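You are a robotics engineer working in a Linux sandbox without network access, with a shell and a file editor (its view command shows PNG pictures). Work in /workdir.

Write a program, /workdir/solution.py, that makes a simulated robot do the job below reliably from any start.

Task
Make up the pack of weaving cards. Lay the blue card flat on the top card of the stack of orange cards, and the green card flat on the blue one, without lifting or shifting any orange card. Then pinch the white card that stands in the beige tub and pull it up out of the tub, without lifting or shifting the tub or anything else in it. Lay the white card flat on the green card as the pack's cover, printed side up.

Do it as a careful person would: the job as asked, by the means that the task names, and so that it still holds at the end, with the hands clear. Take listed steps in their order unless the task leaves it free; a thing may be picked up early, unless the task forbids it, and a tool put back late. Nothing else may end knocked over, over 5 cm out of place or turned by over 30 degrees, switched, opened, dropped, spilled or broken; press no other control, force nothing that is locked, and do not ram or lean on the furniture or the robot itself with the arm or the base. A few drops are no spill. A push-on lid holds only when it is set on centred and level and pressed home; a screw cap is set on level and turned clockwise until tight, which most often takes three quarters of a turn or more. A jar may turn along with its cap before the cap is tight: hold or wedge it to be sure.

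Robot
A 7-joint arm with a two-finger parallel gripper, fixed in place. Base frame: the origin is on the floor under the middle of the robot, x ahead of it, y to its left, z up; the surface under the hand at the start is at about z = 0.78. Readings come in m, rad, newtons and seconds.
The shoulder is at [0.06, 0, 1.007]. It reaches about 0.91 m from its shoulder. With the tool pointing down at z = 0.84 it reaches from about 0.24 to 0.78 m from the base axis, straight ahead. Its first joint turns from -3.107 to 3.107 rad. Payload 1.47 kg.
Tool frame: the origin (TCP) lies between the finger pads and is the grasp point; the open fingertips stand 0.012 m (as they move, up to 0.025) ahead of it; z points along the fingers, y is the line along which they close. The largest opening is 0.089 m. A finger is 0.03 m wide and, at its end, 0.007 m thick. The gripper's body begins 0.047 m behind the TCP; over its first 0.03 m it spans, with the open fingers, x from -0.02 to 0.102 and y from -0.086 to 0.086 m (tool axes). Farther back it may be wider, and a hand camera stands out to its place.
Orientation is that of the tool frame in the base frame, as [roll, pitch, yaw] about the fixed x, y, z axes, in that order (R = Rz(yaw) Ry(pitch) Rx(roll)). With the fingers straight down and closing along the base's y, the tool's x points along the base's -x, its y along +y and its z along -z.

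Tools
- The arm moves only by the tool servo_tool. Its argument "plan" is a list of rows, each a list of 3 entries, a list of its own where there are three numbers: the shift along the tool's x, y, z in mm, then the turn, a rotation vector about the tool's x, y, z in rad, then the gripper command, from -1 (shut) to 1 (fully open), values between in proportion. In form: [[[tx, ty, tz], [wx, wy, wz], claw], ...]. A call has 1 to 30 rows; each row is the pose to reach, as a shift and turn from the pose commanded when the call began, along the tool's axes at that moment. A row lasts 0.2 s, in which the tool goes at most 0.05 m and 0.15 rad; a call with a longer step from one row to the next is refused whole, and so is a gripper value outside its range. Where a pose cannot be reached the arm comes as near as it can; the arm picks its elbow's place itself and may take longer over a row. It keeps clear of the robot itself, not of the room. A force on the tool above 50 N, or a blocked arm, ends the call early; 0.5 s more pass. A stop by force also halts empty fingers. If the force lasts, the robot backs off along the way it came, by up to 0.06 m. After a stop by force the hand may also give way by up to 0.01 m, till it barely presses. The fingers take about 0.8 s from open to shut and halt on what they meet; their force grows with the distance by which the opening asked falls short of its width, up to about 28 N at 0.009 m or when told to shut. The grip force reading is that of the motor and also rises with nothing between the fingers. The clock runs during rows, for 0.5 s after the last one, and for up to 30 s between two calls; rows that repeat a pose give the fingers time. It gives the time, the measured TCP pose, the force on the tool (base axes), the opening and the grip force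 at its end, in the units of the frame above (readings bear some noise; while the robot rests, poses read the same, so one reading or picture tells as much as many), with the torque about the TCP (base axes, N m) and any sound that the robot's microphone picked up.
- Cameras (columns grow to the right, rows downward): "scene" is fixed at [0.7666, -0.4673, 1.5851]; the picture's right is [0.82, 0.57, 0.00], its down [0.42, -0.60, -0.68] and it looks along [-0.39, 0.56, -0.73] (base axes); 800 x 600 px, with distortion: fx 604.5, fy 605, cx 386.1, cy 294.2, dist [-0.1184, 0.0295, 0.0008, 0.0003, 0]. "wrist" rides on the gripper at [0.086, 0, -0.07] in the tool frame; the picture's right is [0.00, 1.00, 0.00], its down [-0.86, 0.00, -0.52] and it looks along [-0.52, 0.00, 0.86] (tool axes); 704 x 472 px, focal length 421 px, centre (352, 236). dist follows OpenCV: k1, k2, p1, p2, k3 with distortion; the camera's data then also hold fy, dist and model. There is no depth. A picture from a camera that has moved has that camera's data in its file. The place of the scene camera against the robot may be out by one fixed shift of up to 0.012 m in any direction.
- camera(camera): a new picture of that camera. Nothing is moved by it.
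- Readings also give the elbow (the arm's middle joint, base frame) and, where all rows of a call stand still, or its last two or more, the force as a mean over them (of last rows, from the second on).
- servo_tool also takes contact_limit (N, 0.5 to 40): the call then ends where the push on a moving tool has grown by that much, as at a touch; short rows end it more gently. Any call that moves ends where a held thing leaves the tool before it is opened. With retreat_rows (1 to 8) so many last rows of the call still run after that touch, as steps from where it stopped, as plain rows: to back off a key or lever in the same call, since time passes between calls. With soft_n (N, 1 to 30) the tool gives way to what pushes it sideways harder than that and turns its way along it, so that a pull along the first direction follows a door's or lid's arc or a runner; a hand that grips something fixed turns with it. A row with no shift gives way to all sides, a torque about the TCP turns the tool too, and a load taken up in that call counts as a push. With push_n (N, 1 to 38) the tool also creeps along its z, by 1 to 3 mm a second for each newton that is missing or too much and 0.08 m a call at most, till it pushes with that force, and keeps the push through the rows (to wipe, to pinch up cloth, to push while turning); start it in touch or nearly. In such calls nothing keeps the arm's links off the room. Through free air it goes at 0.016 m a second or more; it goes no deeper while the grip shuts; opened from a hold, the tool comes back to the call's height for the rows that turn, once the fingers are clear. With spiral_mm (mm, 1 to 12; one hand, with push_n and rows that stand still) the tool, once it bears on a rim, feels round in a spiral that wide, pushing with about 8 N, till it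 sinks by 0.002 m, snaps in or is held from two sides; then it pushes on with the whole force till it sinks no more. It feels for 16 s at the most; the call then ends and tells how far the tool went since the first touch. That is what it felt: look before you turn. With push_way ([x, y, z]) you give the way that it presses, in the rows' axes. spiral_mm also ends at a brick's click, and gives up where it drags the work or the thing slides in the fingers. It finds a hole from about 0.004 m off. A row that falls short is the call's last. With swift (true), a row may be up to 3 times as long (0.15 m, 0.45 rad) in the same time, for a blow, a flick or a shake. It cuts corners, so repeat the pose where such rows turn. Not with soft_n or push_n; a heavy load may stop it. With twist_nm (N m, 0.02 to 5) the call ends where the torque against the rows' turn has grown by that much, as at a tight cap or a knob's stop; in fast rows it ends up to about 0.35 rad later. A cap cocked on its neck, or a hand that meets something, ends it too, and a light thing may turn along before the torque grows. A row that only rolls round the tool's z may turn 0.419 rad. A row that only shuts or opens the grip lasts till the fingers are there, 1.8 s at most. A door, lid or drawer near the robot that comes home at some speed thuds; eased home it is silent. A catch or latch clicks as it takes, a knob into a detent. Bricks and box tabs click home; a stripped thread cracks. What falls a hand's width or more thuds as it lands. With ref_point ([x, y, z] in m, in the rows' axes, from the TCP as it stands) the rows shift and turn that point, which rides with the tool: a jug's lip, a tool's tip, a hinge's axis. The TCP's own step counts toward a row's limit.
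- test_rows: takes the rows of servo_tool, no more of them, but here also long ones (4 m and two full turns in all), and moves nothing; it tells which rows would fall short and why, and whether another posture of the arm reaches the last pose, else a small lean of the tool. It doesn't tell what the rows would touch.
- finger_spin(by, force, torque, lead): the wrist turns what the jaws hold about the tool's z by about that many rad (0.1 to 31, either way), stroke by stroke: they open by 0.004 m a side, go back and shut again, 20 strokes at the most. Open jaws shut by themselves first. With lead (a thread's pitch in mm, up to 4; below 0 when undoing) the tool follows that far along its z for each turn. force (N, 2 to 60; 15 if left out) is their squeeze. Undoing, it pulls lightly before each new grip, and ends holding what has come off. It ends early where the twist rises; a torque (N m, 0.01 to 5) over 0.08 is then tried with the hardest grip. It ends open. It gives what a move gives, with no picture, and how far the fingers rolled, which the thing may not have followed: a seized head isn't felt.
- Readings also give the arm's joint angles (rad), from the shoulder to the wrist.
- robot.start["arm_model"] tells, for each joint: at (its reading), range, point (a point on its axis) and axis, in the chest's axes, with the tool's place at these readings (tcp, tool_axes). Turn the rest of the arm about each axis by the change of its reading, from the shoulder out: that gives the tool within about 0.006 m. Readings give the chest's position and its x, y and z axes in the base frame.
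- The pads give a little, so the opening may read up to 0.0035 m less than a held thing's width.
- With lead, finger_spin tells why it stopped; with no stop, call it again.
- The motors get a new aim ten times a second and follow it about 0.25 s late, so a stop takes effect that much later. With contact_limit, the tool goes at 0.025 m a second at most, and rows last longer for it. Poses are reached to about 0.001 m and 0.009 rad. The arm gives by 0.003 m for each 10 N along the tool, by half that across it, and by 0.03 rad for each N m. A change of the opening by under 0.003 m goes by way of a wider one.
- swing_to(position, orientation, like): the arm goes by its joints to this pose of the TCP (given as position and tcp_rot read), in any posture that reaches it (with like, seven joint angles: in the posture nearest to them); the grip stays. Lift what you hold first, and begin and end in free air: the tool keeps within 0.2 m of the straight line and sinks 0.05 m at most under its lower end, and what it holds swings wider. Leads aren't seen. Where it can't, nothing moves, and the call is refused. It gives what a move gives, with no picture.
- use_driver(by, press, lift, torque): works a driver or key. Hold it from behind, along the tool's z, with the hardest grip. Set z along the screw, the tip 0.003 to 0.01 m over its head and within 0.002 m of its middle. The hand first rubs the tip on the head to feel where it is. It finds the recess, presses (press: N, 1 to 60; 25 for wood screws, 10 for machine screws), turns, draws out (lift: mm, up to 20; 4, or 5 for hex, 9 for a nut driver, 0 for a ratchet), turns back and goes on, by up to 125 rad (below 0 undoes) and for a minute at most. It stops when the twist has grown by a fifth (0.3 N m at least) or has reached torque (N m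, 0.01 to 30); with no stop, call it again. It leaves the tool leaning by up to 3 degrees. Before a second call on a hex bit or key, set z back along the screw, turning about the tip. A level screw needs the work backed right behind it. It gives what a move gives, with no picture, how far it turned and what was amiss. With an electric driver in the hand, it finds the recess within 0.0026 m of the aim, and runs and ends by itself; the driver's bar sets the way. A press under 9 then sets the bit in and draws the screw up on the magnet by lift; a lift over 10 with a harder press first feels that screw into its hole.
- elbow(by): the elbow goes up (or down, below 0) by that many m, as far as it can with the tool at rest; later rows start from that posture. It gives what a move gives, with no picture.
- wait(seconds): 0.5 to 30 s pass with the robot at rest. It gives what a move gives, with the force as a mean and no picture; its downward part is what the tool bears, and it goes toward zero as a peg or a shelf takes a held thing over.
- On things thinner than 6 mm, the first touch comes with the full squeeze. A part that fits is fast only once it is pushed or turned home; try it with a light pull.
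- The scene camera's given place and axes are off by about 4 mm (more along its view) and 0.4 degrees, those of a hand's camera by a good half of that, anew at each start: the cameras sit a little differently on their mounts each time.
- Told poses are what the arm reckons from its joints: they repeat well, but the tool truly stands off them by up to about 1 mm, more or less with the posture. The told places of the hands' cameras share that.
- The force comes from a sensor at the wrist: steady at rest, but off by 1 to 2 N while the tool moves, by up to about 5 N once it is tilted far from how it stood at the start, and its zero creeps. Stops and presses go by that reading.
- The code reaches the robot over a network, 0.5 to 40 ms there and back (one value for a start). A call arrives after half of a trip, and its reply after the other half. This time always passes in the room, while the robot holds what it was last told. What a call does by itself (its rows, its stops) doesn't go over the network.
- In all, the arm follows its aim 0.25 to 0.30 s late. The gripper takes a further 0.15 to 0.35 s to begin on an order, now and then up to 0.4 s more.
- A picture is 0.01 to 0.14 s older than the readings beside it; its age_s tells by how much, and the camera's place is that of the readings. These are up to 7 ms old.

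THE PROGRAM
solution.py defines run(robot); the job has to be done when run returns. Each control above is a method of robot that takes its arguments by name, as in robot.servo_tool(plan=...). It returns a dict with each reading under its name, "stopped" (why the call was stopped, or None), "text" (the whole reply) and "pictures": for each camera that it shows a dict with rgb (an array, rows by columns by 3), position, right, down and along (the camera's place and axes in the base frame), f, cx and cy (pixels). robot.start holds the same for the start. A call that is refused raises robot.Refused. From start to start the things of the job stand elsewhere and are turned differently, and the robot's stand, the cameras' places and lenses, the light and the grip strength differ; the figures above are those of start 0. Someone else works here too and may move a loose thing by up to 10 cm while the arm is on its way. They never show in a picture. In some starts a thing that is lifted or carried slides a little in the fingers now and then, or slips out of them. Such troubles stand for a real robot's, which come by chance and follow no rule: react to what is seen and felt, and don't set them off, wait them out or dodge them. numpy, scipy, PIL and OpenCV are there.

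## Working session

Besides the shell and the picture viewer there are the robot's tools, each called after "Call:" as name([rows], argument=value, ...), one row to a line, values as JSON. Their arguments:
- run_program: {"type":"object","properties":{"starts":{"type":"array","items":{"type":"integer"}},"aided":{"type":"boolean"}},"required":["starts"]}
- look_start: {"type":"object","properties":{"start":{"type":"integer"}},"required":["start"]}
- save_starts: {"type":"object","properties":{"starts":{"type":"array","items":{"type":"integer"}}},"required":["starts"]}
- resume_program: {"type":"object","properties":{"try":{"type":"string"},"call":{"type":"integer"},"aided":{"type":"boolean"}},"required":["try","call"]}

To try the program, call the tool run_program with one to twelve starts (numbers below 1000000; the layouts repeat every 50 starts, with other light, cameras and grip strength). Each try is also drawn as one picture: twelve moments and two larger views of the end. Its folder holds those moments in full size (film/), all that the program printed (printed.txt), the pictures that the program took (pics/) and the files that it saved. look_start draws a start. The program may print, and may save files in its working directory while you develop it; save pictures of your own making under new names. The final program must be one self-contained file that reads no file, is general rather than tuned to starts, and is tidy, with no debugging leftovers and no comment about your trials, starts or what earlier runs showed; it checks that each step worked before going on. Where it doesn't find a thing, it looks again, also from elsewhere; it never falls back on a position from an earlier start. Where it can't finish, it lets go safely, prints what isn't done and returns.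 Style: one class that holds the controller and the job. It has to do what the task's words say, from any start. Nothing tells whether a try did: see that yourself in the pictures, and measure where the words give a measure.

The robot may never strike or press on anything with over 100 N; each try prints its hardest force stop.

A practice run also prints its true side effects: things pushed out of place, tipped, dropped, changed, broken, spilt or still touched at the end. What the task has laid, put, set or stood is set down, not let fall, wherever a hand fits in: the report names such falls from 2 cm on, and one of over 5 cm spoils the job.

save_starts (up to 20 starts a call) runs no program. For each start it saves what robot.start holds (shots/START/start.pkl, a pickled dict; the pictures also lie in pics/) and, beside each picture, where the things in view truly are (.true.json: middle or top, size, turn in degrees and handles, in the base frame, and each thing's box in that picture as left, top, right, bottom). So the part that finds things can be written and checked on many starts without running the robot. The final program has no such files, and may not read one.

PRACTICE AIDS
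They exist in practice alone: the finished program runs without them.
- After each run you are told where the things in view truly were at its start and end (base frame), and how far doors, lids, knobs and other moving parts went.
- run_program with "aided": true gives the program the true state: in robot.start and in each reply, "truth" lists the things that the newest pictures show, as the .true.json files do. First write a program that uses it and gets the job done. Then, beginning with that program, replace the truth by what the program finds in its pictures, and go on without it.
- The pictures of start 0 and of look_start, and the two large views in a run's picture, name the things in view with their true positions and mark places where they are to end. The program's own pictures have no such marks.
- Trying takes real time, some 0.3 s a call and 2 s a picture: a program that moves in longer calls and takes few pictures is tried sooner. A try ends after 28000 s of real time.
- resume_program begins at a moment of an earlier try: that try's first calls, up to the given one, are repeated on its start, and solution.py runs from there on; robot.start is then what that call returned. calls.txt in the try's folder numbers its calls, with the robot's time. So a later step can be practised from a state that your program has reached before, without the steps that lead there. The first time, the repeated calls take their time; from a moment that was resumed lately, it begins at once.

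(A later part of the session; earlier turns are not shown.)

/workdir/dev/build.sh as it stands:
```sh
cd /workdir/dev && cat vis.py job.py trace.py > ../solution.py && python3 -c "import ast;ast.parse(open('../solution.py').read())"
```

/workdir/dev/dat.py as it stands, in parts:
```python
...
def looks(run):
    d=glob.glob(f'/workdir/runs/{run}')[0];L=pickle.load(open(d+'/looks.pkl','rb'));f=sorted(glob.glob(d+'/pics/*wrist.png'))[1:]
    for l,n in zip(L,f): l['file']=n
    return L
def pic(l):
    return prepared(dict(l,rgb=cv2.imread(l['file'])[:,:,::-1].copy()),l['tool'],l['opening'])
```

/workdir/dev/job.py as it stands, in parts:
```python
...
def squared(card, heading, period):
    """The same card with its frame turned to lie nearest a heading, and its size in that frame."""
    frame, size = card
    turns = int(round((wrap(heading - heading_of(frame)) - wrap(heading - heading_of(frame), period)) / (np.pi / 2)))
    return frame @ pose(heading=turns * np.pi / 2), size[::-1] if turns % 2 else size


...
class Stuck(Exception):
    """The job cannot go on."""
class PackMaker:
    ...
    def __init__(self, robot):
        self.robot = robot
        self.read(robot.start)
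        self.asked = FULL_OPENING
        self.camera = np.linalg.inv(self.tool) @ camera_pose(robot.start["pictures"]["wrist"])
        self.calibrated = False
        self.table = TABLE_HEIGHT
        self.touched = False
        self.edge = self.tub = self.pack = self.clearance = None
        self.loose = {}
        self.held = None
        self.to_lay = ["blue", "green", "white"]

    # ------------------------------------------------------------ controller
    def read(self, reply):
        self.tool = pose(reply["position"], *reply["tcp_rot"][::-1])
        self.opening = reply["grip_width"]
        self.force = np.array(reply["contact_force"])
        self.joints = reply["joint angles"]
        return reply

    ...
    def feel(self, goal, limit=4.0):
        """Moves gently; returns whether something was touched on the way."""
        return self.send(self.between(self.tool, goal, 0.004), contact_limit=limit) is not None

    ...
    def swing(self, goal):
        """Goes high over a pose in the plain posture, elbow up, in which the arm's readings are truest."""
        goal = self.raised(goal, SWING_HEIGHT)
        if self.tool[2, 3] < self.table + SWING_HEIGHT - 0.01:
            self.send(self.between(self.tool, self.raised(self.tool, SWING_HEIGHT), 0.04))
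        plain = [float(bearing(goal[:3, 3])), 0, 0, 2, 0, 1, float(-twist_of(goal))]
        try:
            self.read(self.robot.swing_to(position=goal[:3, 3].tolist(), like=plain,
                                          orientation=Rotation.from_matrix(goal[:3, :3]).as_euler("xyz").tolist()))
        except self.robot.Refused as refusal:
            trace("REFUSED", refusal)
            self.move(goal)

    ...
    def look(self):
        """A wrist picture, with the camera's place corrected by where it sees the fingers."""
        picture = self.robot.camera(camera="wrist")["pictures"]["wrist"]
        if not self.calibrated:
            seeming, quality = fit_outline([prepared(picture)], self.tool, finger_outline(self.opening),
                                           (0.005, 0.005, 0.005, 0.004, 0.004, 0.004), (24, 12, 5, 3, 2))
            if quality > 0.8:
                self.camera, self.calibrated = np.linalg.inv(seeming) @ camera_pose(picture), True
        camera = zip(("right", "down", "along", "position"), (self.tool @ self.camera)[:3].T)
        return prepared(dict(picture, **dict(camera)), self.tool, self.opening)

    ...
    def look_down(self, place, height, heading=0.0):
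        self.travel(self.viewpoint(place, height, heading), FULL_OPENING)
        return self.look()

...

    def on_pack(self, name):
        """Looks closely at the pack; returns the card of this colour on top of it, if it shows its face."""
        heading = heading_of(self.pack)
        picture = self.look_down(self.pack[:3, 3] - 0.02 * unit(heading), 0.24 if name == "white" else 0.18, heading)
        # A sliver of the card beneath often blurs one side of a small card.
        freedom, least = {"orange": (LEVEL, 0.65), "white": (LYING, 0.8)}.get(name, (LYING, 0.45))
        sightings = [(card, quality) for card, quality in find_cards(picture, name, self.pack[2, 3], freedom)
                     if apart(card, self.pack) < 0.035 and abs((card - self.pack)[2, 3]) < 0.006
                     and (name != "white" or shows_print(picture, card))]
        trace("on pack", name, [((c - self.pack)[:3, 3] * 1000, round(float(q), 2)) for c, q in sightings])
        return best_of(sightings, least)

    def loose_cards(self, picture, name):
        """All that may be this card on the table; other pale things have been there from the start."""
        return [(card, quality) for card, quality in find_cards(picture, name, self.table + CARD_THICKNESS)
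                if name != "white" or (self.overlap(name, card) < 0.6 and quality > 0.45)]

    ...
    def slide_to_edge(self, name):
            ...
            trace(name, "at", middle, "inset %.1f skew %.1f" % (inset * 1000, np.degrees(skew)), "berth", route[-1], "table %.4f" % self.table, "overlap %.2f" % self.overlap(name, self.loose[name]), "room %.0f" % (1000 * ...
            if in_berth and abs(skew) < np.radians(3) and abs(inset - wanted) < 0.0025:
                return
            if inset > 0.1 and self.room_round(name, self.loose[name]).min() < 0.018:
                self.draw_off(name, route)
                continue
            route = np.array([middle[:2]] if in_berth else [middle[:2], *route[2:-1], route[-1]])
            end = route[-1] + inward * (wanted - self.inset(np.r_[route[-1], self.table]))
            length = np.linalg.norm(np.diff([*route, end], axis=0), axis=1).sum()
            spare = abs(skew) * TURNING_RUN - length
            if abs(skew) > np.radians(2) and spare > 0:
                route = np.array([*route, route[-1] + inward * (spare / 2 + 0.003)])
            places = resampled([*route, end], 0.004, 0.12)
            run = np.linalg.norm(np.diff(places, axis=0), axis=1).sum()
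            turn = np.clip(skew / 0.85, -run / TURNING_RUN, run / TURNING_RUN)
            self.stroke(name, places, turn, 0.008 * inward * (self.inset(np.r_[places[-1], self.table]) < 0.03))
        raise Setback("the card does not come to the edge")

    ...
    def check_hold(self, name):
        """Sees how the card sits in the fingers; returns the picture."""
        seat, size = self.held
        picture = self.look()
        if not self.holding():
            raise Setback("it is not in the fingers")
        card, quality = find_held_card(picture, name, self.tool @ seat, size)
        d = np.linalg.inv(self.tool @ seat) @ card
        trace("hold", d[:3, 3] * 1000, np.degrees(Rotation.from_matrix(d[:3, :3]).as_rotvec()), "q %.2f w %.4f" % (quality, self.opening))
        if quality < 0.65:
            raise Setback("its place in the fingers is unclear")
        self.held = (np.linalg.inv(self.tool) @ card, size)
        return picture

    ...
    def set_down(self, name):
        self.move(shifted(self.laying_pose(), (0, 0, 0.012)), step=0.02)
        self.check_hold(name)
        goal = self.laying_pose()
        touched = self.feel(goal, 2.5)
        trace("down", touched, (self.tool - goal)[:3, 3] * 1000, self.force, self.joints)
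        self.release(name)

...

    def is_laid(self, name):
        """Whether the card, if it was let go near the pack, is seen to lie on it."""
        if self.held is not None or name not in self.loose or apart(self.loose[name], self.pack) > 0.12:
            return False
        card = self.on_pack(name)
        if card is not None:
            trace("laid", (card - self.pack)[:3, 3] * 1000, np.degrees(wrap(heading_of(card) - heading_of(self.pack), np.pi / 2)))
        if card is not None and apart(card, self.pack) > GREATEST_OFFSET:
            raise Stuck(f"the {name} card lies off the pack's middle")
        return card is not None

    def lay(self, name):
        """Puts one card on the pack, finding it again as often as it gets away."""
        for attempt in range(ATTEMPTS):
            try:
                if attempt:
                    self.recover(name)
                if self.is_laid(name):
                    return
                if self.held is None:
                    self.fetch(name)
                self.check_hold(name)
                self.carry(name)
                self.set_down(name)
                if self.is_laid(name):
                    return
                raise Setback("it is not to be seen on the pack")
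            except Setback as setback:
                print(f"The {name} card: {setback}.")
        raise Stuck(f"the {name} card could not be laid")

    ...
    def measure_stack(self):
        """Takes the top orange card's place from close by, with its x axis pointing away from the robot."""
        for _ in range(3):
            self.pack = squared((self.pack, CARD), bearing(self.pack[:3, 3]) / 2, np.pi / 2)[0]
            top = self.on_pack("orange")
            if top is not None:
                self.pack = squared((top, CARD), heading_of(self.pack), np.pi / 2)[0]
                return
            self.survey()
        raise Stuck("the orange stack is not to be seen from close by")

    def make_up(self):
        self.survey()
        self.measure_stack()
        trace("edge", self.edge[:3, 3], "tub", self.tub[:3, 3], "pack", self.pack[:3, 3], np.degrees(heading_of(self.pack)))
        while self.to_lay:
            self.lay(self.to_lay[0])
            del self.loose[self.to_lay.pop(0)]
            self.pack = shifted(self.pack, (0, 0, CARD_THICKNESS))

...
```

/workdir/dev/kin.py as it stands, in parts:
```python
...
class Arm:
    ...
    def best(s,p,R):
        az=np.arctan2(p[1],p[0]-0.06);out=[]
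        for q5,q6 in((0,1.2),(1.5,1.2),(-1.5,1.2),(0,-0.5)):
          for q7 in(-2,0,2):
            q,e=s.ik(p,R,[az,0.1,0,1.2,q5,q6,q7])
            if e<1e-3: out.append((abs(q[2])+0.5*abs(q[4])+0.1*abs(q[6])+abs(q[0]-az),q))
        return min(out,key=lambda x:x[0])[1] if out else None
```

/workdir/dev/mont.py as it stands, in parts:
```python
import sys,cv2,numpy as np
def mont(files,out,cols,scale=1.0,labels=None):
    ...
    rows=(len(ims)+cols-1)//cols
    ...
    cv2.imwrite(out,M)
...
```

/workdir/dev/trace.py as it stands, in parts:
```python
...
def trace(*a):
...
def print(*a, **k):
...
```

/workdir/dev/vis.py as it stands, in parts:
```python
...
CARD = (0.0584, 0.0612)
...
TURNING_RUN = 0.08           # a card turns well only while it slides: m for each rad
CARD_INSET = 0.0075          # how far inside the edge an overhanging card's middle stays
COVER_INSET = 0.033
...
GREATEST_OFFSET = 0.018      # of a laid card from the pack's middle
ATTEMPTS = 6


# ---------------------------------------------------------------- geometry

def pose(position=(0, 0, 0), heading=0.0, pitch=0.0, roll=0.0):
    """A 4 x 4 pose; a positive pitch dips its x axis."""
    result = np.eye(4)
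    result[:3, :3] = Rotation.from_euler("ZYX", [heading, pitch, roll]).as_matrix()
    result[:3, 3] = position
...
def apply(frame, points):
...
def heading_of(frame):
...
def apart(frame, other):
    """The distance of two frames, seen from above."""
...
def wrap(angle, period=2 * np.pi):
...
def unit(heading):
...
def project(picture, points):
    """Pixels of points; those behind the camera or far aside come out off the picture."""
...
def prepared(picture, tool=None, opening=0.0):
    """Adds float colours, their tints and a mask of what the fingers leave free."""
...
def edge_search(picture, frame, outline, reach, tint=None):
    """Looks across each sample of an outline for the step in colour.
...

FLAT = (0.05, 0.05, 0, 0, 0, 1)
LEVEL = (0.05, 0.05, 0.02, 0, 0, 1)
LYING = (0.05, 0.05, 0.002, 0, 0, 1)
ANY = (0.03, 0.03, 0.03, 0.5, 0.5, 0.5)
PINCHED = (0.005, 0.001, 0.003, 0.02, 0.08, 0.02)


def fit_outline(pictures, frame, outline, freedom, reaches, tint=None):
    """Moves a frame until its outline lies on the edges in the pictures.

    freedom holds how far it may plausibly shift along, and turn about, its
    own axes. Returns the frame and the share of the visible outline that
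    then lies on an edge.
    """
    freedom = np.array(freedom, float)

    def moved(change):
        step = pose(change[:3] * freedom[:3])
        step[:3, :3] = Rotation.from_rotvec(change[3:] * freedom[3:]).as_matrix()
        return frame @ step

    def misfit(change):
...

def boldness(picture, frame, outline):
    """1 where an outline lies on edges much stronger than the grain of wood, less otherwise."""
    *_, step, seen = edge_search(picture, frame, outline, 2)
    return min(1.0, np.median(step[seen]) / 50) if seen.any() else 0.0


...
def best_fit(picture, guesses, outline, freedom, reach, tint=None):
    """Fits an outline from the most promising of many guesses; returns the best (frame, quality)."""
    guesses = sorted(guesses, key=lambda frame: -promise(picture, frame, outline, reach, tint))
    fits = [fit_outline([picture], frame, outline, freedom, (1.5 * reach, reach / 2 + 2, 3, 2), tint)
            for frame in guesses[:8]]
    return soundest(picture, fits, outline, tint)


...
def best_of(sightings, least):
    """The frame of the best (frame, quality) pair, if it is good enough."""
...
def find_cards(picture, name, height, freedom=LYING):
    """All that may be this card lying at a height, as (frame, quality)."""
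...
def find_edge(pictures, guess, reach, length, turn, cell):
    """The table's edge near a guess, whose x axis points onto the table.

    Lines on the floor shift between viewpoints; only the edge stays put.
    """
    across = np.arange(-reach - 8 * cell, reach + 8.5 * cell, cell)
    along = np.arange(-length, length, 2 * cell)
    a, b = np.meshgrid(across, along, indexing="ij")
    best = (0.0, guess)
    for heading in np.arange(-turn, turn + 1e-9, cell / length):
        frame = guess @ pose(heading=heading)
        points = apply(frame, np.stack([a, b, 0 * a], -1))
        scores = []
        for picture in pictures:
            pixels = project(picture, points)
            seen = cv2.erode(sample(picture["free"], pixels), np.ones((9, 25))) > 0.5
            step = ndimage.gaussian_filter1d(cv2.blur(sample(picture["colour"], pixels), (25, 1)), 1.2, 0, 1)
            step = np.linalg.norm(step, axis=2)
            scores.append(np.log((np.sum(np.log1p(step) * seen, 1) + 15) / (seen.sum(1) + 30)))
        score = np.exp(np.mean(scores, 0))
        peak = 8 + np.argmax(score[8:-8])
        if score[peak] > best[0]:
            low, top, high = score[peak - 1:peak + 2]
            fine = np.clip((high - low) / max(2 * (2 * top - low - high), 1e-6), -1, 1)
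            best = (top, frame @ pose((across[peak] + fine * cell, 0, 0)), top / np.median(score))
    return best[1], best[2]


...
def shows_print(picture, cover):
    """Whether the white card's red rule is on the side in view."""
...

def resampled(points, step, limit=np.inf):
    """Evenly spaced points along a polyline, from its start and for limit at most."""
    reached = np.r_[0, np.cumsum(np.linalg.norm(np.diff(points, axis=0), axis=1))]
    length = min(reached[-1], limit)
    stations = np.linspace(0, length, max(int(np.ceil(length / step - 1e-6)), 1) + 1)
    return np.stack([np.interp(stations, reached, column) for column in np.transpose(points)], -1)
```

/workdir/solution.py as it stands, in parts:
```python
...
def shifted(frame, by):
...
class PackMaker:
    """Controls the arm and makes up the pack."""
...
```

```bash
cd /workdir/dev; python3 - <<'E'
s=open('job.py').read()
def rep(a,b):
    global s
    assert s.count(a)==1,(a,s.count(a)); s=s.replace(a,b)
old=s[s.index("    def on_pack("):s.index("    def loose_cards")]
rep(old,'''    def look_at_pack(self, height):
        heading = heading_of(self.pack)
        return self.look_down(self.pack[:3, 3] - 0.02 * unit(heading), height, heading)

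    def near_pack(self, picture, name, radius, freedom):
        """All that may be this card at the pack's height and within a radius of its place."""
        return [(card, quality) for card, quality in find_cards(picture, name, self.pack[2, 3], freedom)
                if apart(card, self.pack) < radius and abs((card - self.pack)[2, 3]) < 0.006]

    def sight_pack(self, picture):
        """Takes the pack's place from its top card; returns whether that lies uncovered."""
        top = best_of(self.near_pack(picture, self.top, 0.12, LEVEL), 0.65)
        trace("on pack top", self.top, None if top is None else (top - self.pack)[:3, 3] * 1000)
        if top is not None:
            self.pack = squared((top, CARD), heading_of(self.pack), np.pi / 2)[0]
        return top is not None

''')
old=s[s.index("    def is_laid("):s.index("    def lay(")]
rep(old,'''    def is_laid(self, name):
        """Whether the card, if it was let go near the pack, is seen to cover the one before it."""
        if self.held is not None or name not in self.loose or apart(self.loose[name], self.pack) > 0.12:
            return False
        picture = self.look_at_pack(0.24 if name == "white" else 0.18)
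        if self.sight_pack(picture):
            return False
        sightings = self.near_pack(picture, name, 0.035, LYING)
        trace("laid", name, [((c - self.pack)[:3, 3] * 1000, round(float(np.degrees(wrap(heading_of(c) - heading_of(self.pack), np.pi / 2)))), round(float(q), 2)) for c, q in sightings])
        if name == "white":
            card = best_of([(card, quality) for card, quality in sightings if shows_print(picture, card)], 0.8)
        else:
            card = best_of(sightings, 0.45)    # slivers of the card beneath blur its sides
        if card is not None and apart(card, self.pack) > GREATEST_OFFSET:
            raise Stuck(f"the {name} card lies off the pack's middle")
        return card is not None

''')
rep('''            top = self.on_pack("orange")
            if top is not None:
                self.pack = squared((top, CARD), heading_of(self.pack), np.pi / 2)[0]
                return
''','''            if self.sight_pack(self.look_at_pack(0.18)):
                return
''')
rep('''            del self.loose[self.to_lay.pop(0)]
''','''            self.top = self.to_lay.pop(0)
            del self.loose[self.top]
''')
rep('''        self.to_lay = ["blue", "green", "white"]
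''','''        self.top = "orange"
        self.to_lay = ["blue", "green", "white"]
''')
rep('''        except self.robot.Refused as refusal:
            trace("REFUSED", refusal)
''','''        except self.robot.Refused:
            trace("REFUSED")
''')
rep('''        d = np.linalg.inv(self.tool @ seat) @ card
        trace("hold", d[''','''        trace("hold", (d := np.linalg.inv(self.tool @ seat) @ card)[''')
rep('''        touched = self.feel(goal, 2.5)
        trace("down", touched, (self.tool''','''        self.feel(goal, 2.5)
        trace("down", (self.tool''')
open('job.py','w').write(s)
E
cat > t_op.py <<'E'
from dat import *
import os,vis,re
from multiprocessing import Pool
def job(d):
    L=looks(d);out=[]
    for line in open(f'/workdir/runs/{d}/trace.txt'):
        m=re.match(r'(\d+) on pack (orange|blue|green|white)',line)
        if not m: continue
        t,name=int(m.group(1)),m.group(2);l=min(L,key=lambda l:abs(l['t']-t));p=pic(l)
        under={'orange':'orange','blue':'orange','green':'blue','white':'green'}[name]
        S=[(round(float(q),2),round(apart(c,l['pack'])*1000),round((c-l['pack'])[2,3]*1000)) for c,q in find_cards(p,under,l['pack'][2,3],LEVEL) if q>0.2 and (name!='orange' or apart(c,l['pack'])>0.035)]
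        if S: out.append((name,S))
    return d,out
D=[os.path.basename(d) for d in sorted(glob.glob('/workdir/runs/03[237]*')+glob.glob('/workdir/runs/027*')) if os.path.exists(d+'/looks.pkl')]
with Pool(2) as P:
    for r in P.imap(job,D):
        if r[1]: print(*r)
E
time python3 t_op.py
```

```text
real	0m2.392s
user	0m3.894s
sys	0m0.339s
```

```bash
cd /workdir/dev; sh build.sh; cat >> ../solution.py <<'E'
_ms = PackMaker.measure_stack
def _m2(self):
    _ms(self); self.pack = shifted(self.pack, (0.0, 0.075, 0))
PackMaker.measure_stack = _m2
E
```

```text
(no output)
```

Call:
run_program(starts=[82])

```text
start 82: the program ran to its end; ended at 361 s after 320 calls; force stops 0; side effects: stock card doesn't lie flat; picture: runs/039_start82/film.png
truly, at the start (base frame, m): blue card blank middle [0.36, 0.485, 0.78], turned -135.0 degrees; weaving card middle [0.749, 0.271, 0.789], turned -83.0 degrees; green card blank middle [0.431, 0.36, 0.78], turned -58.0 degrees; pasteboard stock card middle [0.449, 0.11, 0.845], turned -165.0 degrees; waste tub middle [0.423, 0.103, 0.828], turned 105.0 degrees
truly, at the end (base frame, m): blue card blank middle [0.748, 0.339, 0.785], turned -89.0 degrees; weaving card middle [0.749, 0.271, 0.789], turned -83.0 degrees; green card blank middle [0.431, 0.36, 0.78], turned -58.0 degrees; pasteboard stock card middle [0.449, 0.11, 0.845], turned -165.0 degrees; waste tub middle [0.423, 0.103, 0.828], turned 105.0 degrees; brass bead bangle middle [0.423, 0.103, 0.787], turned 105.0 degrees; bead box lid middle [0.671, 0.123, 0.805], turned to -0.0 degrees (shut 0.0, open 170.0); red bead box middle [0.671, 0.12, 0.792], turned -91.0 degrees; threading chart middle [0.633, 0.32, 0.78], its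 own corners [[0.577, 0.41, 0.78], [0.571, 0.234, 0.78], [0.689, 0.23, 0.78], [0.695, 0.406, 0.78]], 100% lying open; black bead bag middle [0.78, 0.065, 0.786], turned -90.0 degrees; gold bugle bead bag middle [0.78, 0.116, 0.783], turned -90.0 degrees; weaving card middle [0.749, 0.271, 0.789], turned -83.0 degrees; clear seed bead bag middle [0.782, 0.182, 0.783], turned -90.0 degrees; weaving card middle [0.751, 0.27, 0.784], turned -83.0 degrees; weaving card middle [0.752, 0.27, 0.783], turned -80.0 degrees; weaving card middle [0.753, 0.269, 0.781], turned -77.0 degrees
truly, parts that move: bead box lid turns from 0 (shut) to 170 (open) degrees: -0 at the start, -0 to -0 on the way, -0 at the end; bead scale tare button slides from 0 (shut) to 2 (open) mm: -0 at the start, -0 to -0 on the way, -0 at the end
The blue card: it is not to be seen on the pack.
The blue card: it is nowhere to be seen.
The blue card: it is nowhere to be seen.
The blue card: it is nowhere to be seen.
The blue card: it is nowhere to be seen.
The blue card: it is nowhere to be seen.
Stopped: the blue card could not be laid.
Not done: the pack lacks the blue, the green, the white card.
```

```bash
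cd /workdir/dev; cat > head.py <<'E'
"""Makes up the pack of weaving cards.

The wrist camera finds the table's edge, the cards, the stack and the tub. A
card that lies flat is slid under the fingertips until it overhangs the edge,
pinched there by its two sides and set down on the pack. The white card is
pinched by its sides over the rim of the tub, drawn up and set down likewise.
Each step is checked in a picture, and a card that gets away is fetched again.
"""
E
cat > final.sh <<'E'
cd /workdir/dev && (cat head.py vis.py; grep -v '^ *trace(' job.py) > ../solution.py && python3 lint.py
E
cat > lint.py <<'E'
import ast,collections,builtins
src=open('/workdir/solution.py').read();T=ast.parse(src)
loads=collections.Counter(n.id for n in ast.walk(T) if isinstance(n,ast.Name) and isinstance(n.ctx,ast.Load))
attrs=collections.Counter(n.attr for n in ast.walk(T) if isinstance(n,ast.Attribute) and isinstance(n.ctx,ast.Load))
top=set()
for n in T.body:
    names=[n.name] if isinstance(n,(ast.FunctionDef,ast.ClassDef)) else [t.id for t in n.targets] if isinstance(n,ast.Assign) else [a.asname or a.name for a in n.names] if isinstance(n,(ast.Import,ast.ImportFrom)) else []
    top|=set(names)
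    for x in names:
        if not loads[x] and x!='run': print('unused top',x)
for n in ast.walk(T):
    if isinstance(n,ast.ClassDef):
        for f in n.body:
            if isinstance(f,ast.FunctionDef) and not attrs[f.name] and f.name!='__init__': print('unused method',f.name)
    if isinstance(n,ast.Attribute) and isinstance(n.ctx,ast.Store) and not attrs[n.attr]: print('unused attr',n.attr)
funcs=[f for n in T.body for f in ([n] if isinstance(n,ast.FunctionDef) else n.body if isinstance(n,ast.ClassDef) else []) if isinstance(f,ast.FunctionDef)]
for f in funcs:
    st={n.id for n in ast.walk(f) if isinstance(n,ast.Name) and isinstance(n.ctx,ast.Store)}|{a.arg for a in ast.walk(f) if isinstance(a,ast.arg)}|{g.name for g in ast.walk(f) if isinstance(g,(ast.FunctionDef,ast.ExceptHandler)) and g is not f and g.name}
    ld={n.id for n in ast.walk(f) if isinstance(n,ast.Name) and isinstance(n.ctx,ast.Load)}
    if st-ld-{'_'}: print('unused local',f.name,st-ld-{'_'})
    if ld-st-top-set(dir(builtins)): print('undefined',f.name,ld-st-top-set(dir(builtins)))
    if st&top: print('shadows',f.name,st&top)
for i,l in enumerate(src.split('\n'),1):
    if len(l)>120 or l!=l.rstrip(): print('line',i,len(l))
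print(len(src.split('\n')),'lines')
E
sh final.sh; grep -n "trace\|diff_step" ../solution.py
```

```text
shadows slide_to_edge {'run'}
1190 lines
280:        change = least_squares(soft, change, diff_step=None, max_nfev=25).x
```

```bash
cd /workdir/dev; python3 - <<'E'
def edit(fn,pairs):
    s=open(fn).read()
    for a,b in pairs:
        assert s.count(a)==1,(a,s.count(a)); s=s.replace(a,b)
    open(fn,'w').write(s)
edit('vis.py',[
("change, diff_step=None, max_nfev","change, max_nfev"),
('''FLAT = (0.05, 0.05, 0, 0, 0, 1)
LEVEL = (0.05, 0.05, 0.02, 0, 0, 1)
LYING = (0.05, 0.05, 0.002, 0, 0, 1)
ANY = (0.03, 0.03, 0.03, 0.5, 0.5, 0.5)
PINCHED = (0.005, 0.001, 0.003, 0.02, 0.08, 0.02)


''',''),
('''ATTEMPTS = 6
''','''ATTEMPTS = 6

# How far a fitted outline may plausibly shift along (m), and turn about (rad), its own axes.
FLAT = (0.05, 0.05, 0, 0, 0, 1)
LYING = (0.05, 0.05, 0.002, 0, 0, 1)
LEVEL = (0.05, 0.05, 0.02, 0, 0, 1)
ANY = (0.03, 0.03, 0.03, 0.5, 0.5, 0.5)
PINCHED = (0.005, 0.001, 0.003, 0.02, 0.08, 0.02)
'''),
('''    """Moves a frame until its outline lies on the edges in the pictures.

    freedom holds how far it may plausibly shift along, and turn about, its
    own axes. Returns the frame and the share of the visible outline that
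    then lies on an edge.
''','''    """Moves a frame until its outline lies on the edges in the pictures.

    The edges are sought within each reach (pixels) in turn. Returns the frame
    and the share of the visible outline that then lies on an edge.
'''),
('''    """The table's edge near a guess, whose x axis points onto the table.

''','''    """The table's edge near a guess, whose x axis points onto the table, and its contrast.

'''),
("    best = (0.0, guess)\n","    best = (0.0, guess, 0.0)\n"),
("    return best[1], best[2]\n","    return best[1:]\n"),
])
edit('job.py',[
('''            run = np.linalg.norm(np.diff(places, axis=0), axis=1).sum()
            turn = np.clip(skew / 0.85, -run / TURNING_RUN, run / TURNING_RUN)
''','''            most = length_of(places) / TURNING_RUN
            turn = np.clip(skew / TURN_FOLLOWED, -most, most)
'''),
('''            length = np.linalg.norm(np.diff([*route, end], axis=0), axis=1).sum()
            spare = abs(skew) * TURNING_RUN - length
''','''            spare = abs(skew) * TURNING_RUN - length_of([*route, end])
'''),
])
edit('vis.py',[
('''CARD_INSET =''','''TURN_FOLLOWED = 0.85         # the share of the hand's turn that the card follows
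CARD_INSET ='''),
('''def resampled(''','''def length_of(points):
    return np.linalg.norm(np.diff(points, axis=0), axis=1).sum()


def resampled('''),
])
E
sh final.sh; grep -n "fit_outline(\[" ../solution.py | wc -l; grep -n "fit_outline(" ../solution.py | grep -v "fit_outline(\["; grep -n "#" ../solution.py | grep -v "\-\-\-\-"
```

```text
1193 lines
5
254:def fit_outline(pictures, frame, outline, freedom, reaches, tint=None):
16:# The things of the job (m).
20:COVER_RULE = 0.0188          # the red rule, from the cover's middle line
23:TUB_REACH = 0.075            # its radius with the white card's corners
25:# The robot (m).
29:WRIST_BEHIND = 0.247         # along the tool's axis, from the TCP
30:WRIST_OFFSET = 0.076         # from that axis, toward the shoulder
31:ARM_LENGTH = 0.62            # from shoulder to wrist, with the elbow still a little bent
33:# Heights over the table (m) and places to look from.
34:TABLE_HEIGHT = 0.78          # roughly; the first touch tells it
36:COVER_CARRY_HEIGHT = 0.075   # its far end clears the pack even if it droops
44:# Sliding, pinching and retrying.
45:STANCE = 0.02                # the opening while the fingertips press on a card
47:LIGHT_FORCE = 3.0            # on a card whose corner may lie on a sheet of paper
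48:TURNING_RUN = 0.08           # a card turns well only while it slides: m for each rad
49:TURN_FOLLOWED = 0.85         # the share of the hand's turn that the card follows
50:CARD_INSET = 0.0075          # how far inside the edge an overhanging card's middle stays
58:GREATEST_OFFSET = 0.018      # of a laid card from the pack's middle
61:# How far a fitted outline may plausibly shift along (m), and turn about (rad), its own axes.
1053:        # Where the hand lines up with the arm, a dip keeps the wrist bent so that it doesn't flip.
1121:            card = best_of(sightings, 0.45)    # slivers of the card beneath blur its sidesgrep: warning: stray \ before -
grep: warning: stray \ before -
grep: warning: stray \ before -
```

```bash
cd /workdir/dev; python3 - <<'E'
import re
s=open('vis.py').read()
old=s[s.index("def fit_outline"):s.index("def boldness")]
new='''def fit_outline(picture, frame, outline, freedom, reaches, tint=None):
    """Moves a frame until its outline lies on the edges in a picture.

    The edges are sought within each reach (pixels) in turn. Returns the frame
    and the share of the visible outline that then lies on an edge.
    """
    freedom = np.array(freedom, float)

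    def moved(change):
        step = pose(change[:3] * freedom[:3])
        step[:3, :3] = Rotation.from_rotvec(change[3:] * freedom[3:]).as_matrix()
        return frame @ step

    def misfit(change):
        pixels = project(picture, apply(moved(change), outline[:, 0]))
        return np.sum((pixels - found) * normal, 1)[seen & (contrast > 5)]

    def softened(change):
        error = misfit(change) / (reach / 4)
        return np.r_[np.sign(error) * np.sqrt(np.log1p(error ** 2)), change]

    change = np.zeros(6)
    for reach in reaches:
        found, normal, contrast, seen = edge_search(picture, moved(change), outline, reach, tint)
        change = least_squares(softened, change, max_nfev=25).x
    return moved(change), np.sum(np.abs(misfit(change)) < 1.0) / max(seen.sum(), 0.5 * len(outline))


'''
s=s.replace(old,new).replace("fit_outline([picture],","fit_outline(picture,")
open('vis.py','w').write(s)
s=open('job.py').read()
s=s.replace("fit_outline([prepared(picture)],","fit_outline(prepared(picture),")
open('job.py','w').write(s)
E
sh final.sh; grep -n "fit_outline(" ../solution.py; python3 t_cov.py | head -8
```

```text
1190 lines
254:def fit_outline(picture, frame, outline, freedom, reaches, tint=None):
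302:    fits = [fit_outline(picture, frame, outline, freedom, (1.5 * reach, reach / 2 + 2, 3, 2), tint)
376:    fits = [fit_outline(picture, guess @ pose(heading=turn), outline, freedom, (reach, reach / 2, 3, 2), tint)
427:    fits = [fit_outline(picture, guess, rim, FLAT, (5, 3, 2)) for guess in pale_shapes(picture, height, rim, [0])]
453:    unmoved = fit_outline(picture, card, outline, PINCHED, (8, 4, 3, 2), tint)
706:            seeming, quality = fit_outline(prepared(picture), self.tool, finger_outline(self.opening),
027_start32 | o[2,1,4] 0.80(0.84) c[0,0,0] 0.97(1.00) c[0,0,1] 0.97(1.00)
027_start33 | o[1,-1,3] 0.98(0.98) c[1,-1,2] 1.00(1.00)
027_start34 | o[2,-1,4] 1.00(1.00) c[-1,0,0] 1.00(1.00)
027_start35 | o[1,1,2] 1.00(1.00) c[0,0,1] 1.00(1.00)
027_start36 | o[0,0,2] 0.96(0.96) c[0,0,1] 1.00(1.00)
027_start37 | o[2,0,3] 0.98(0.98) c[2,0,1] 1.00(1.00)
027_start39 | o[0,0,2] 1.00(1.00) c[0,0,1] 0.97(0.97)
032_start50 | o[0,1,2] 1.00(1.00) c[-1,1,1] 0.95(0.92)
```

Call:
run_program(starts=[66])

```text
start 66: the program ran to its end; ended at 266 s after 219 calls; force stops 0; side effects: blank blue on the floor; blank blue was dropped, not set down; stock card doesn't lie flat; picture: runs/040_start66/film.png
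truly, at the start (base frame, m): blue card blank middle [0.401, 0.52, 0.78], turned -11.0 degrees; weaving card middle [0.749, 0.271, 0.789], turned -83.0 degrees; green card blank middle [0.501, 0.411, 0.78], turned 29.0 degrees; pasteboard stock card middle [0.355, 0.12, 0.845], turned -74.0 degrees; waste tub middle [0.363, 0.095, 0.828], turned -164.0 degrees; bead box lid middle [0.671, 0.123, 0.805], turned to -0.0 degrees (shut 0.0, open 170.0); red bead box middle [0.671, 0.12, 0.792], turned -91.0 degrees; black bead bag middle [0.78, 0.065, 0.786], turned -90.0 degrees; measuring jug middle [0.81, -0.128, 0.852], turned 180.0 degrees; gold bugle bead bag middle [0.78, 0.116, 0.783], turned -90.0 degrees; clear seed bead bag middle [0.782, 0.182, 0.783], turned -90.0 degrees; bead scale tare button middle [0.654, -0.325, 0.799], slid to -0.0 (shut 0.0, open 0.002); bead scale middle [0.74, -0.27, 0.789], turned -90.0 degrees; large pompom ring middle [0.853, 0.049, 0.781], turned -90.0 degrees; small pompom ring middle [0.856, 0.052, 0.783], turned -90.0 degrees; threading chart middle [0.633, 0.32, 0.78], its own corners [[0.577, 0.41, 0.78], [0.571, 0.234, 0.78], [0.689, 0.23, 0.78], [0.695, 0.406, 0.78]], 100% lying open
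truly, at the end (base frame, m): weaving card middle [0.749, 0.271, 0.789], turned -83.0 degrees; green card blank middle [0.501, 0.411, 0.78], turned 29.0 degrees; pasteboard stock card middle [0.355, 0.12, 0.845], turned -74.0 degrees; waste tub middle [0.363, 0.095, 0.828], turned -164.0 degrees; blue bead jar lid middle [0.35, -0.46, 0.837], turned -90.0 degrees; bead dish middle [0.5, -0.42, 0.796], turned -90.0 degrees; blue bead jar middle [0.35, -0.46, 0.81], turned -90.0 degrees; bead scale tare button middle [0.654, -0.325, 0.799], slid to -0.0 (shut 0.0, open 0.002); red bead jar lid middle [0.37, -0.58, 0.837], turned -90.0 degrees; resin pendant mould middle [0.64, -0.46, 0.785], turned -82.0 degrees; red bead jar middle [0.37, -0.58, 0.81], turned -90.0 degrees; rose bead packet middle [0.54, -0.6, 0.785], turned -95.0 degrees; bead scale middle [0.74, -0.27, 0.789], turned -90.0 degrees; teal bead packet middle [0.64, -0.6, 0.785], turned -86.0 degrees
truly, parts that move: bead box lid turns from 0 (shut) to 170 (open) degrees: -0 at the start, -0 to -0 on the way, -0 at the end; bead scale tare button slides from 0 (shut) to 2 (open) mm: -0 at the start, -0 to -0 on the way, -0 at the end
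The blue card: it is nowhere to be seen.
The blue card: it is nowhere to be seen.
The blue card: it is nowhere to be seen.
The blue card: it is nowhere to be seen.
The blue card: it is nowhere to be seen.
The blue card: it is nowhere to be seen.
Stopped: the blue card could not be laid.
Not done: the pack lacks the blue, the green, the white card.
```

View /workdir/runs/040_start66/film.png

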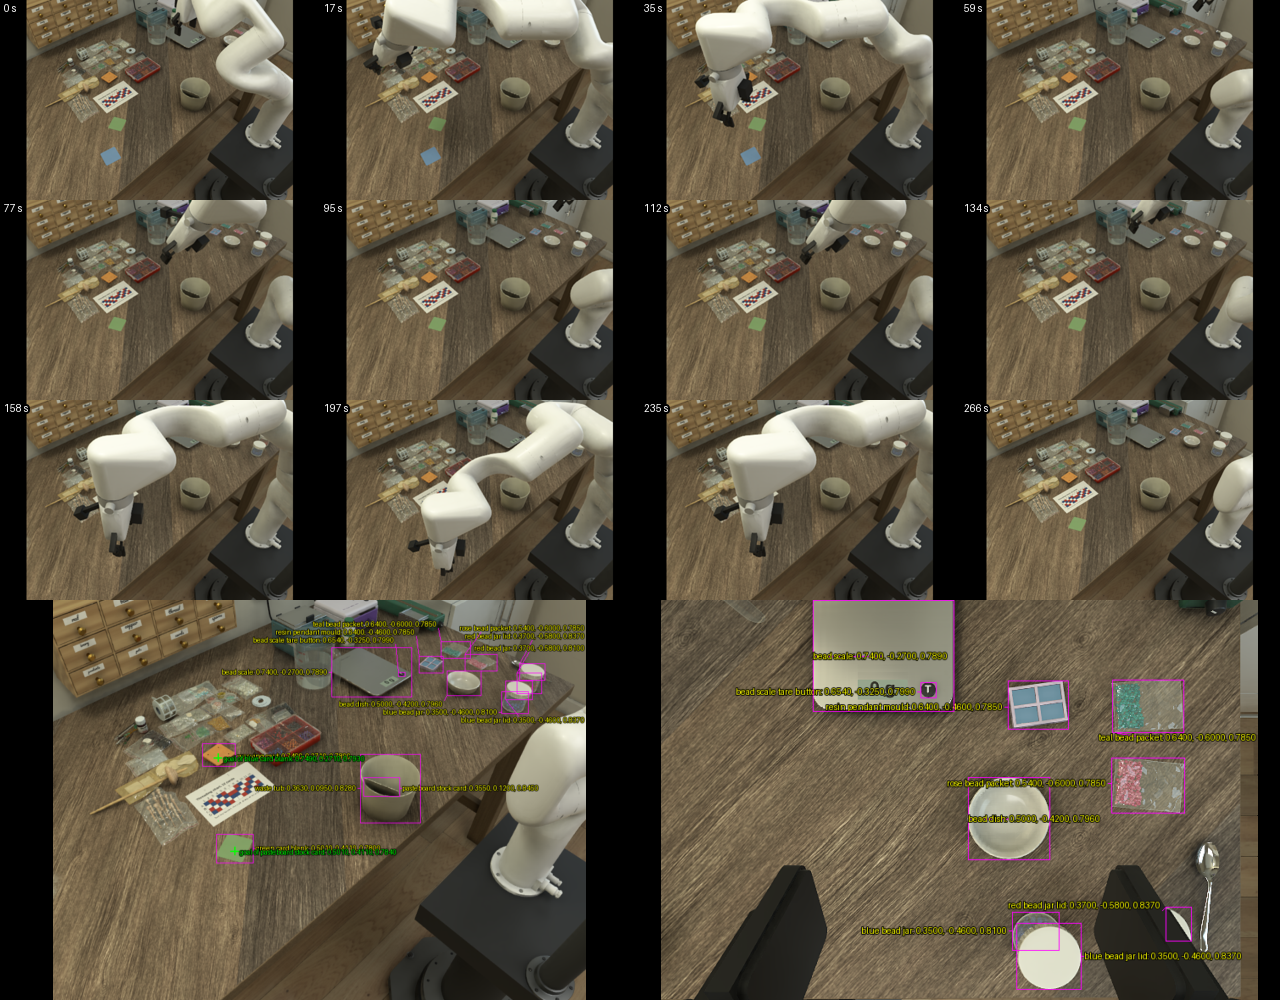

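```bash
cd /workdir/runs/040_start66; ls pics | head -40 | tr '\n' ' '; cut -c1-150 calls.txt | sed -n 1,75p
```

```text
000_scene.json 000_scene.png 000_wrist.json 000_wrist.png 005_wrist.json 005_wrist.png 008_wrist.json 008_wrist.png 012_wrist.json 012_wrist.png 015_wrist.json 015_wrist.png 019_wrist.json 019_wrist.png 023_wrist.json 023_wrist.png 026_wrist.json 026_wrist.png 030_wrist.json 030_wrist.png 035_wrist.json 035_wrist.png 044_wrist.json 044_wrist.png 048_wrist.json 048_wrist.png 052_wrist.json 052_wrist.png 055_wrist.json 055_wrist.png 059_wrist.json 059_wrist.png 062_wrist.json 062_wrist.png 066_wrist.json 066_wrist.png 069_wrist.json 069_wrist.png 073_wrist.json 073_wrist.png 1 0.8 s servo_tool
2 5.1 s swing_to
3 5.8 s servo_tool
4 5.8 s camera
5 8.1 s swing_to
6 8.8 s servo_tool
7 8.9 s camera
8 10.9 s swing_to
9 11.6 s servo_tool
10 11.6 s camera
11 13.3 s swing_to
12 14.0 s servo_tool
13 14.0 s camera
14 16.9 s swing_to
15 18.4 s servo_tool
16 18.4 s camera
17 21.2 s swing_to
18 21.9 s servo_tool
19 21.9 s camera
20 24.3 s swing_to
21 25.1 s servo_tool
22 25.1 s camera
23 29.4 s swing_to
24 31.7 s servo_tool
25 31.7 s camera
26 33.3 s servo_tool
27 35.0 s swing_to
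28 36.8 s servo_tool
29 36.9 s camera
30 38.2 s servo_tool
31 39.5 s servo_tool
32 41.7 s servo_tool
33 48.2 s servo_tool
34 49.8 s servo_tool
35 50.9 s servo_tool
36 50.9 s camera
37 53.8 s servo_tool
38 55.1 s servo_tool
39 55.1 s camera
40 58.2 s swing_to
41 59.0 s servo_tool
42 59.0 s camera
43 61.1 s swing_to
44 61.9 s servo_tool
45 61.9 s camera
46 64.5 s swing_to
47 65.2 s servo_tool
48 65.2 s camera
49 67.4 s swing_to
50 68.9 s servo_tool
51 68.9 s camera
52 70.7 s swing_to
53 71.5 s servo_tool
54 71.5 s camera
55 73.8 s swing_to
56 74.5 s servo_tool
57 74.5 s camera
58 76.6 s swing_to
59 77.3 s servo_tool
60 77.3 s camera
61 80.2 s swing_to
62 80.9 s servo_tool
63 80.9 s camera
64 81.8 s servo_tool
65 85.2 s swing_to
66 87.9 s servo_tool
67 87.9 s camera
68 90.8 s servo_tool
69 92.2 s servo_tool
70 92.2 s camera
71 95.3 s swing_to
72 96.0 s servo_tool
73 96.0 s camera
74 98.2 s swing_to
75 98.9 s servo_tool
```

```bash
cd /workdir/dev; sh build.sh; python3 - <<'E'
import cv2,numpy as np
d='/workdir/runs/040_start66/pics/'
ims=[cv2.imread(d+f'{n:03d}_wrist.png') for n in (5,8,12,15,35,44)]
cv2.imwrite('a.png',cv2.resize(np.vstack([np.hstack(ims[:3]),np.hstack(ims[3:])]),None,fx=0.75,fy=0.75))
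E
```

```text
(no output)
```

View /workdir/dev/a.png

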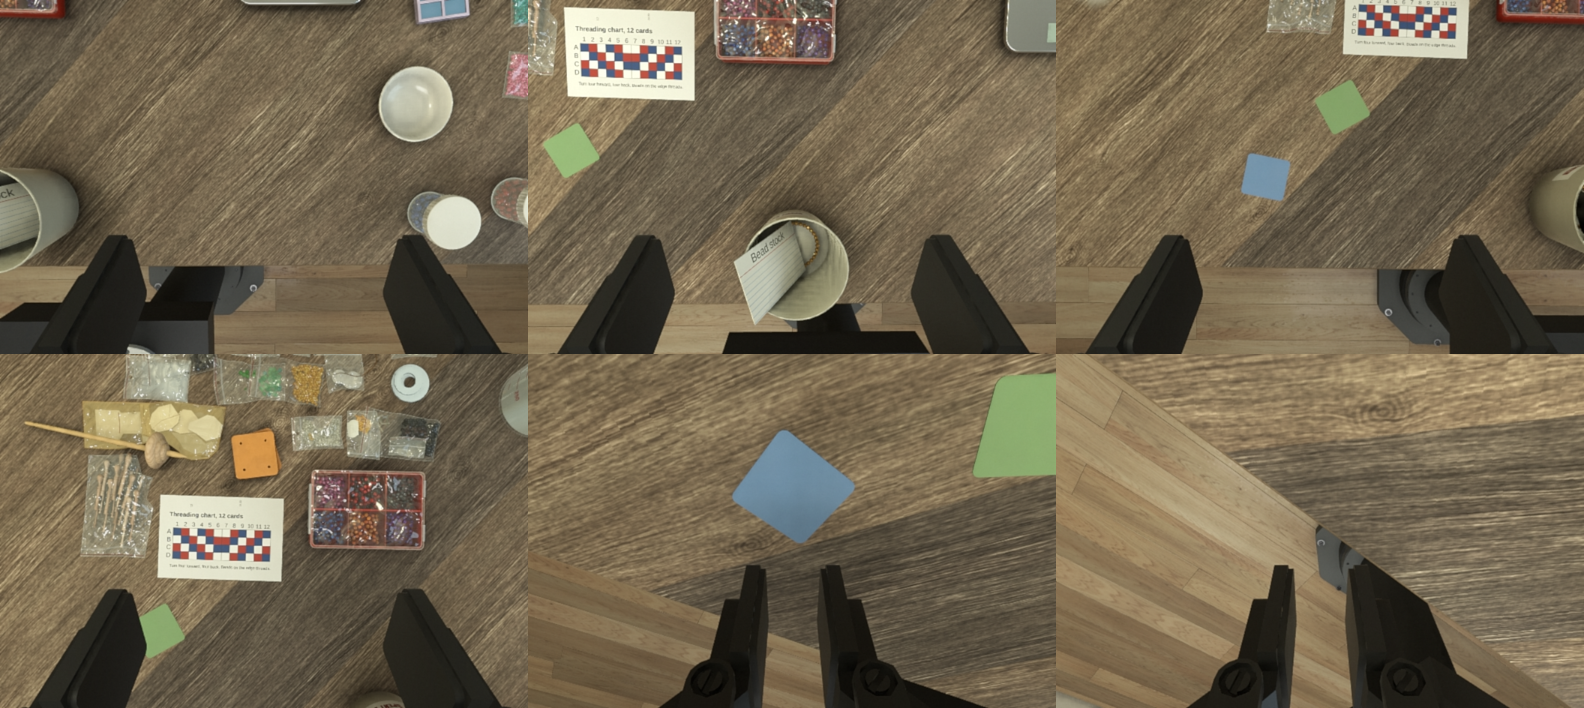

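Call:
run_program(starts=[66])

```text
start 66: the program ran to its end; ended at 220 s after 163 calls; force stops 0; side effects: none; picture: runs/041_start66/film.png
truly, at the start (base frame, m): blue card blank middle [0.401, 0.52, 0.78], turned -11.0 degrees; weaving card middle [0.749, 0.271, 0.789], turned -83.0 degrees; green card blank middle [0.501, 0.411, 0.78], turned 29.0 degrees; pasteboard stock card middle [0.355, 0.12, 0.845], turned -74.0 degrees; waste tub middle [0.363, 0.095, 0.828], turned -164.0 degrees; bead box lid middle [0.671, 0.123, 0.805], turned to -0.0 degrees (shut 0.0, open 170.0); red bead box middle [0.671, 0.12, 0.792], turned -91.0 degrees; black bead bag middle [0.78, 0.065, 0.786], turned -90.0 degrees; measuring jug middle [0.81, -0.128, 0.852], turned 180.0 degrees; gold bugle bead bag middle [0.78, 0.116, 0.783], turned -90.0 degrees; clear seed bead bag middle [0.782, 0.182, 0.783], turned -90.0 degrees; bead scale tare button middle [0.654, -0.325, 0.799], slid to -0.0 (shut 0.0, open 0.002); bead scale middle [0.74, -0.27, 0.789], turned -90.0 degrees; large pompom ring middle [0.853, 0.049, 0.781], turned -90.0 degrees; small pompom ring middle [0.856, 0.052, 0.783], turned -90.0 degrees; threading chart middle [0.633, 0.32, 0.78], its own corners [[0.577, 0.41, 0.78], [0.571, 0.234, 0.78], [0.689, 0.23, 0.78], [0.695, 0.406, 0.78]], 100% lying open
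truly, at the end (base frame, m): pasteboard stock card middle [0.749, 0.27, 0.792], turned 7.0 degrees; waste tub middle [0.363, 0.095, 0.828], turned -164.0 degrees; brass bead bangle middle [0.363, 0.095, 0.787], turned -164.0 degrees; bead box lid middle [0.671, 0.123, 0.805], turned to -0.0 degrees (shut 0.0, open 170.0); red bead box middle [0.671, 0.12, 0.792], turned -91.0 degrees; threading chart middle [0.633, 0.32, 0.78], its own corners [[0.577, 0.41, 0.78], [0.571, 0.234, 0.78], [0.689, 0.23, 0.78], [0.695, 0.406, 0.78]], 100% lying open; black bead bag middle [0.78, 0.065, 0.786], turned -90.0 degrees; gold bugle bead bag middle [0.78, 0.116, 0.783], turned -90.0 degrees; clear seed bead bag middle [0.782, 0.182, 0.783], turned -90.0 degrees
truly, parts that move: bead box lid turns from 0 (shut) to 170 (open) degrees: -0 at the start, -0 to -0 on the way, -0 at the end; bead scale tare button slides from 0 (shut) to 2 (open) mm: -0 at the start, -0 to -0 on the way, -0 at the end
The white card: it is not to be seen in the tub.
The pack is made up: blue, green and the white cover.
```

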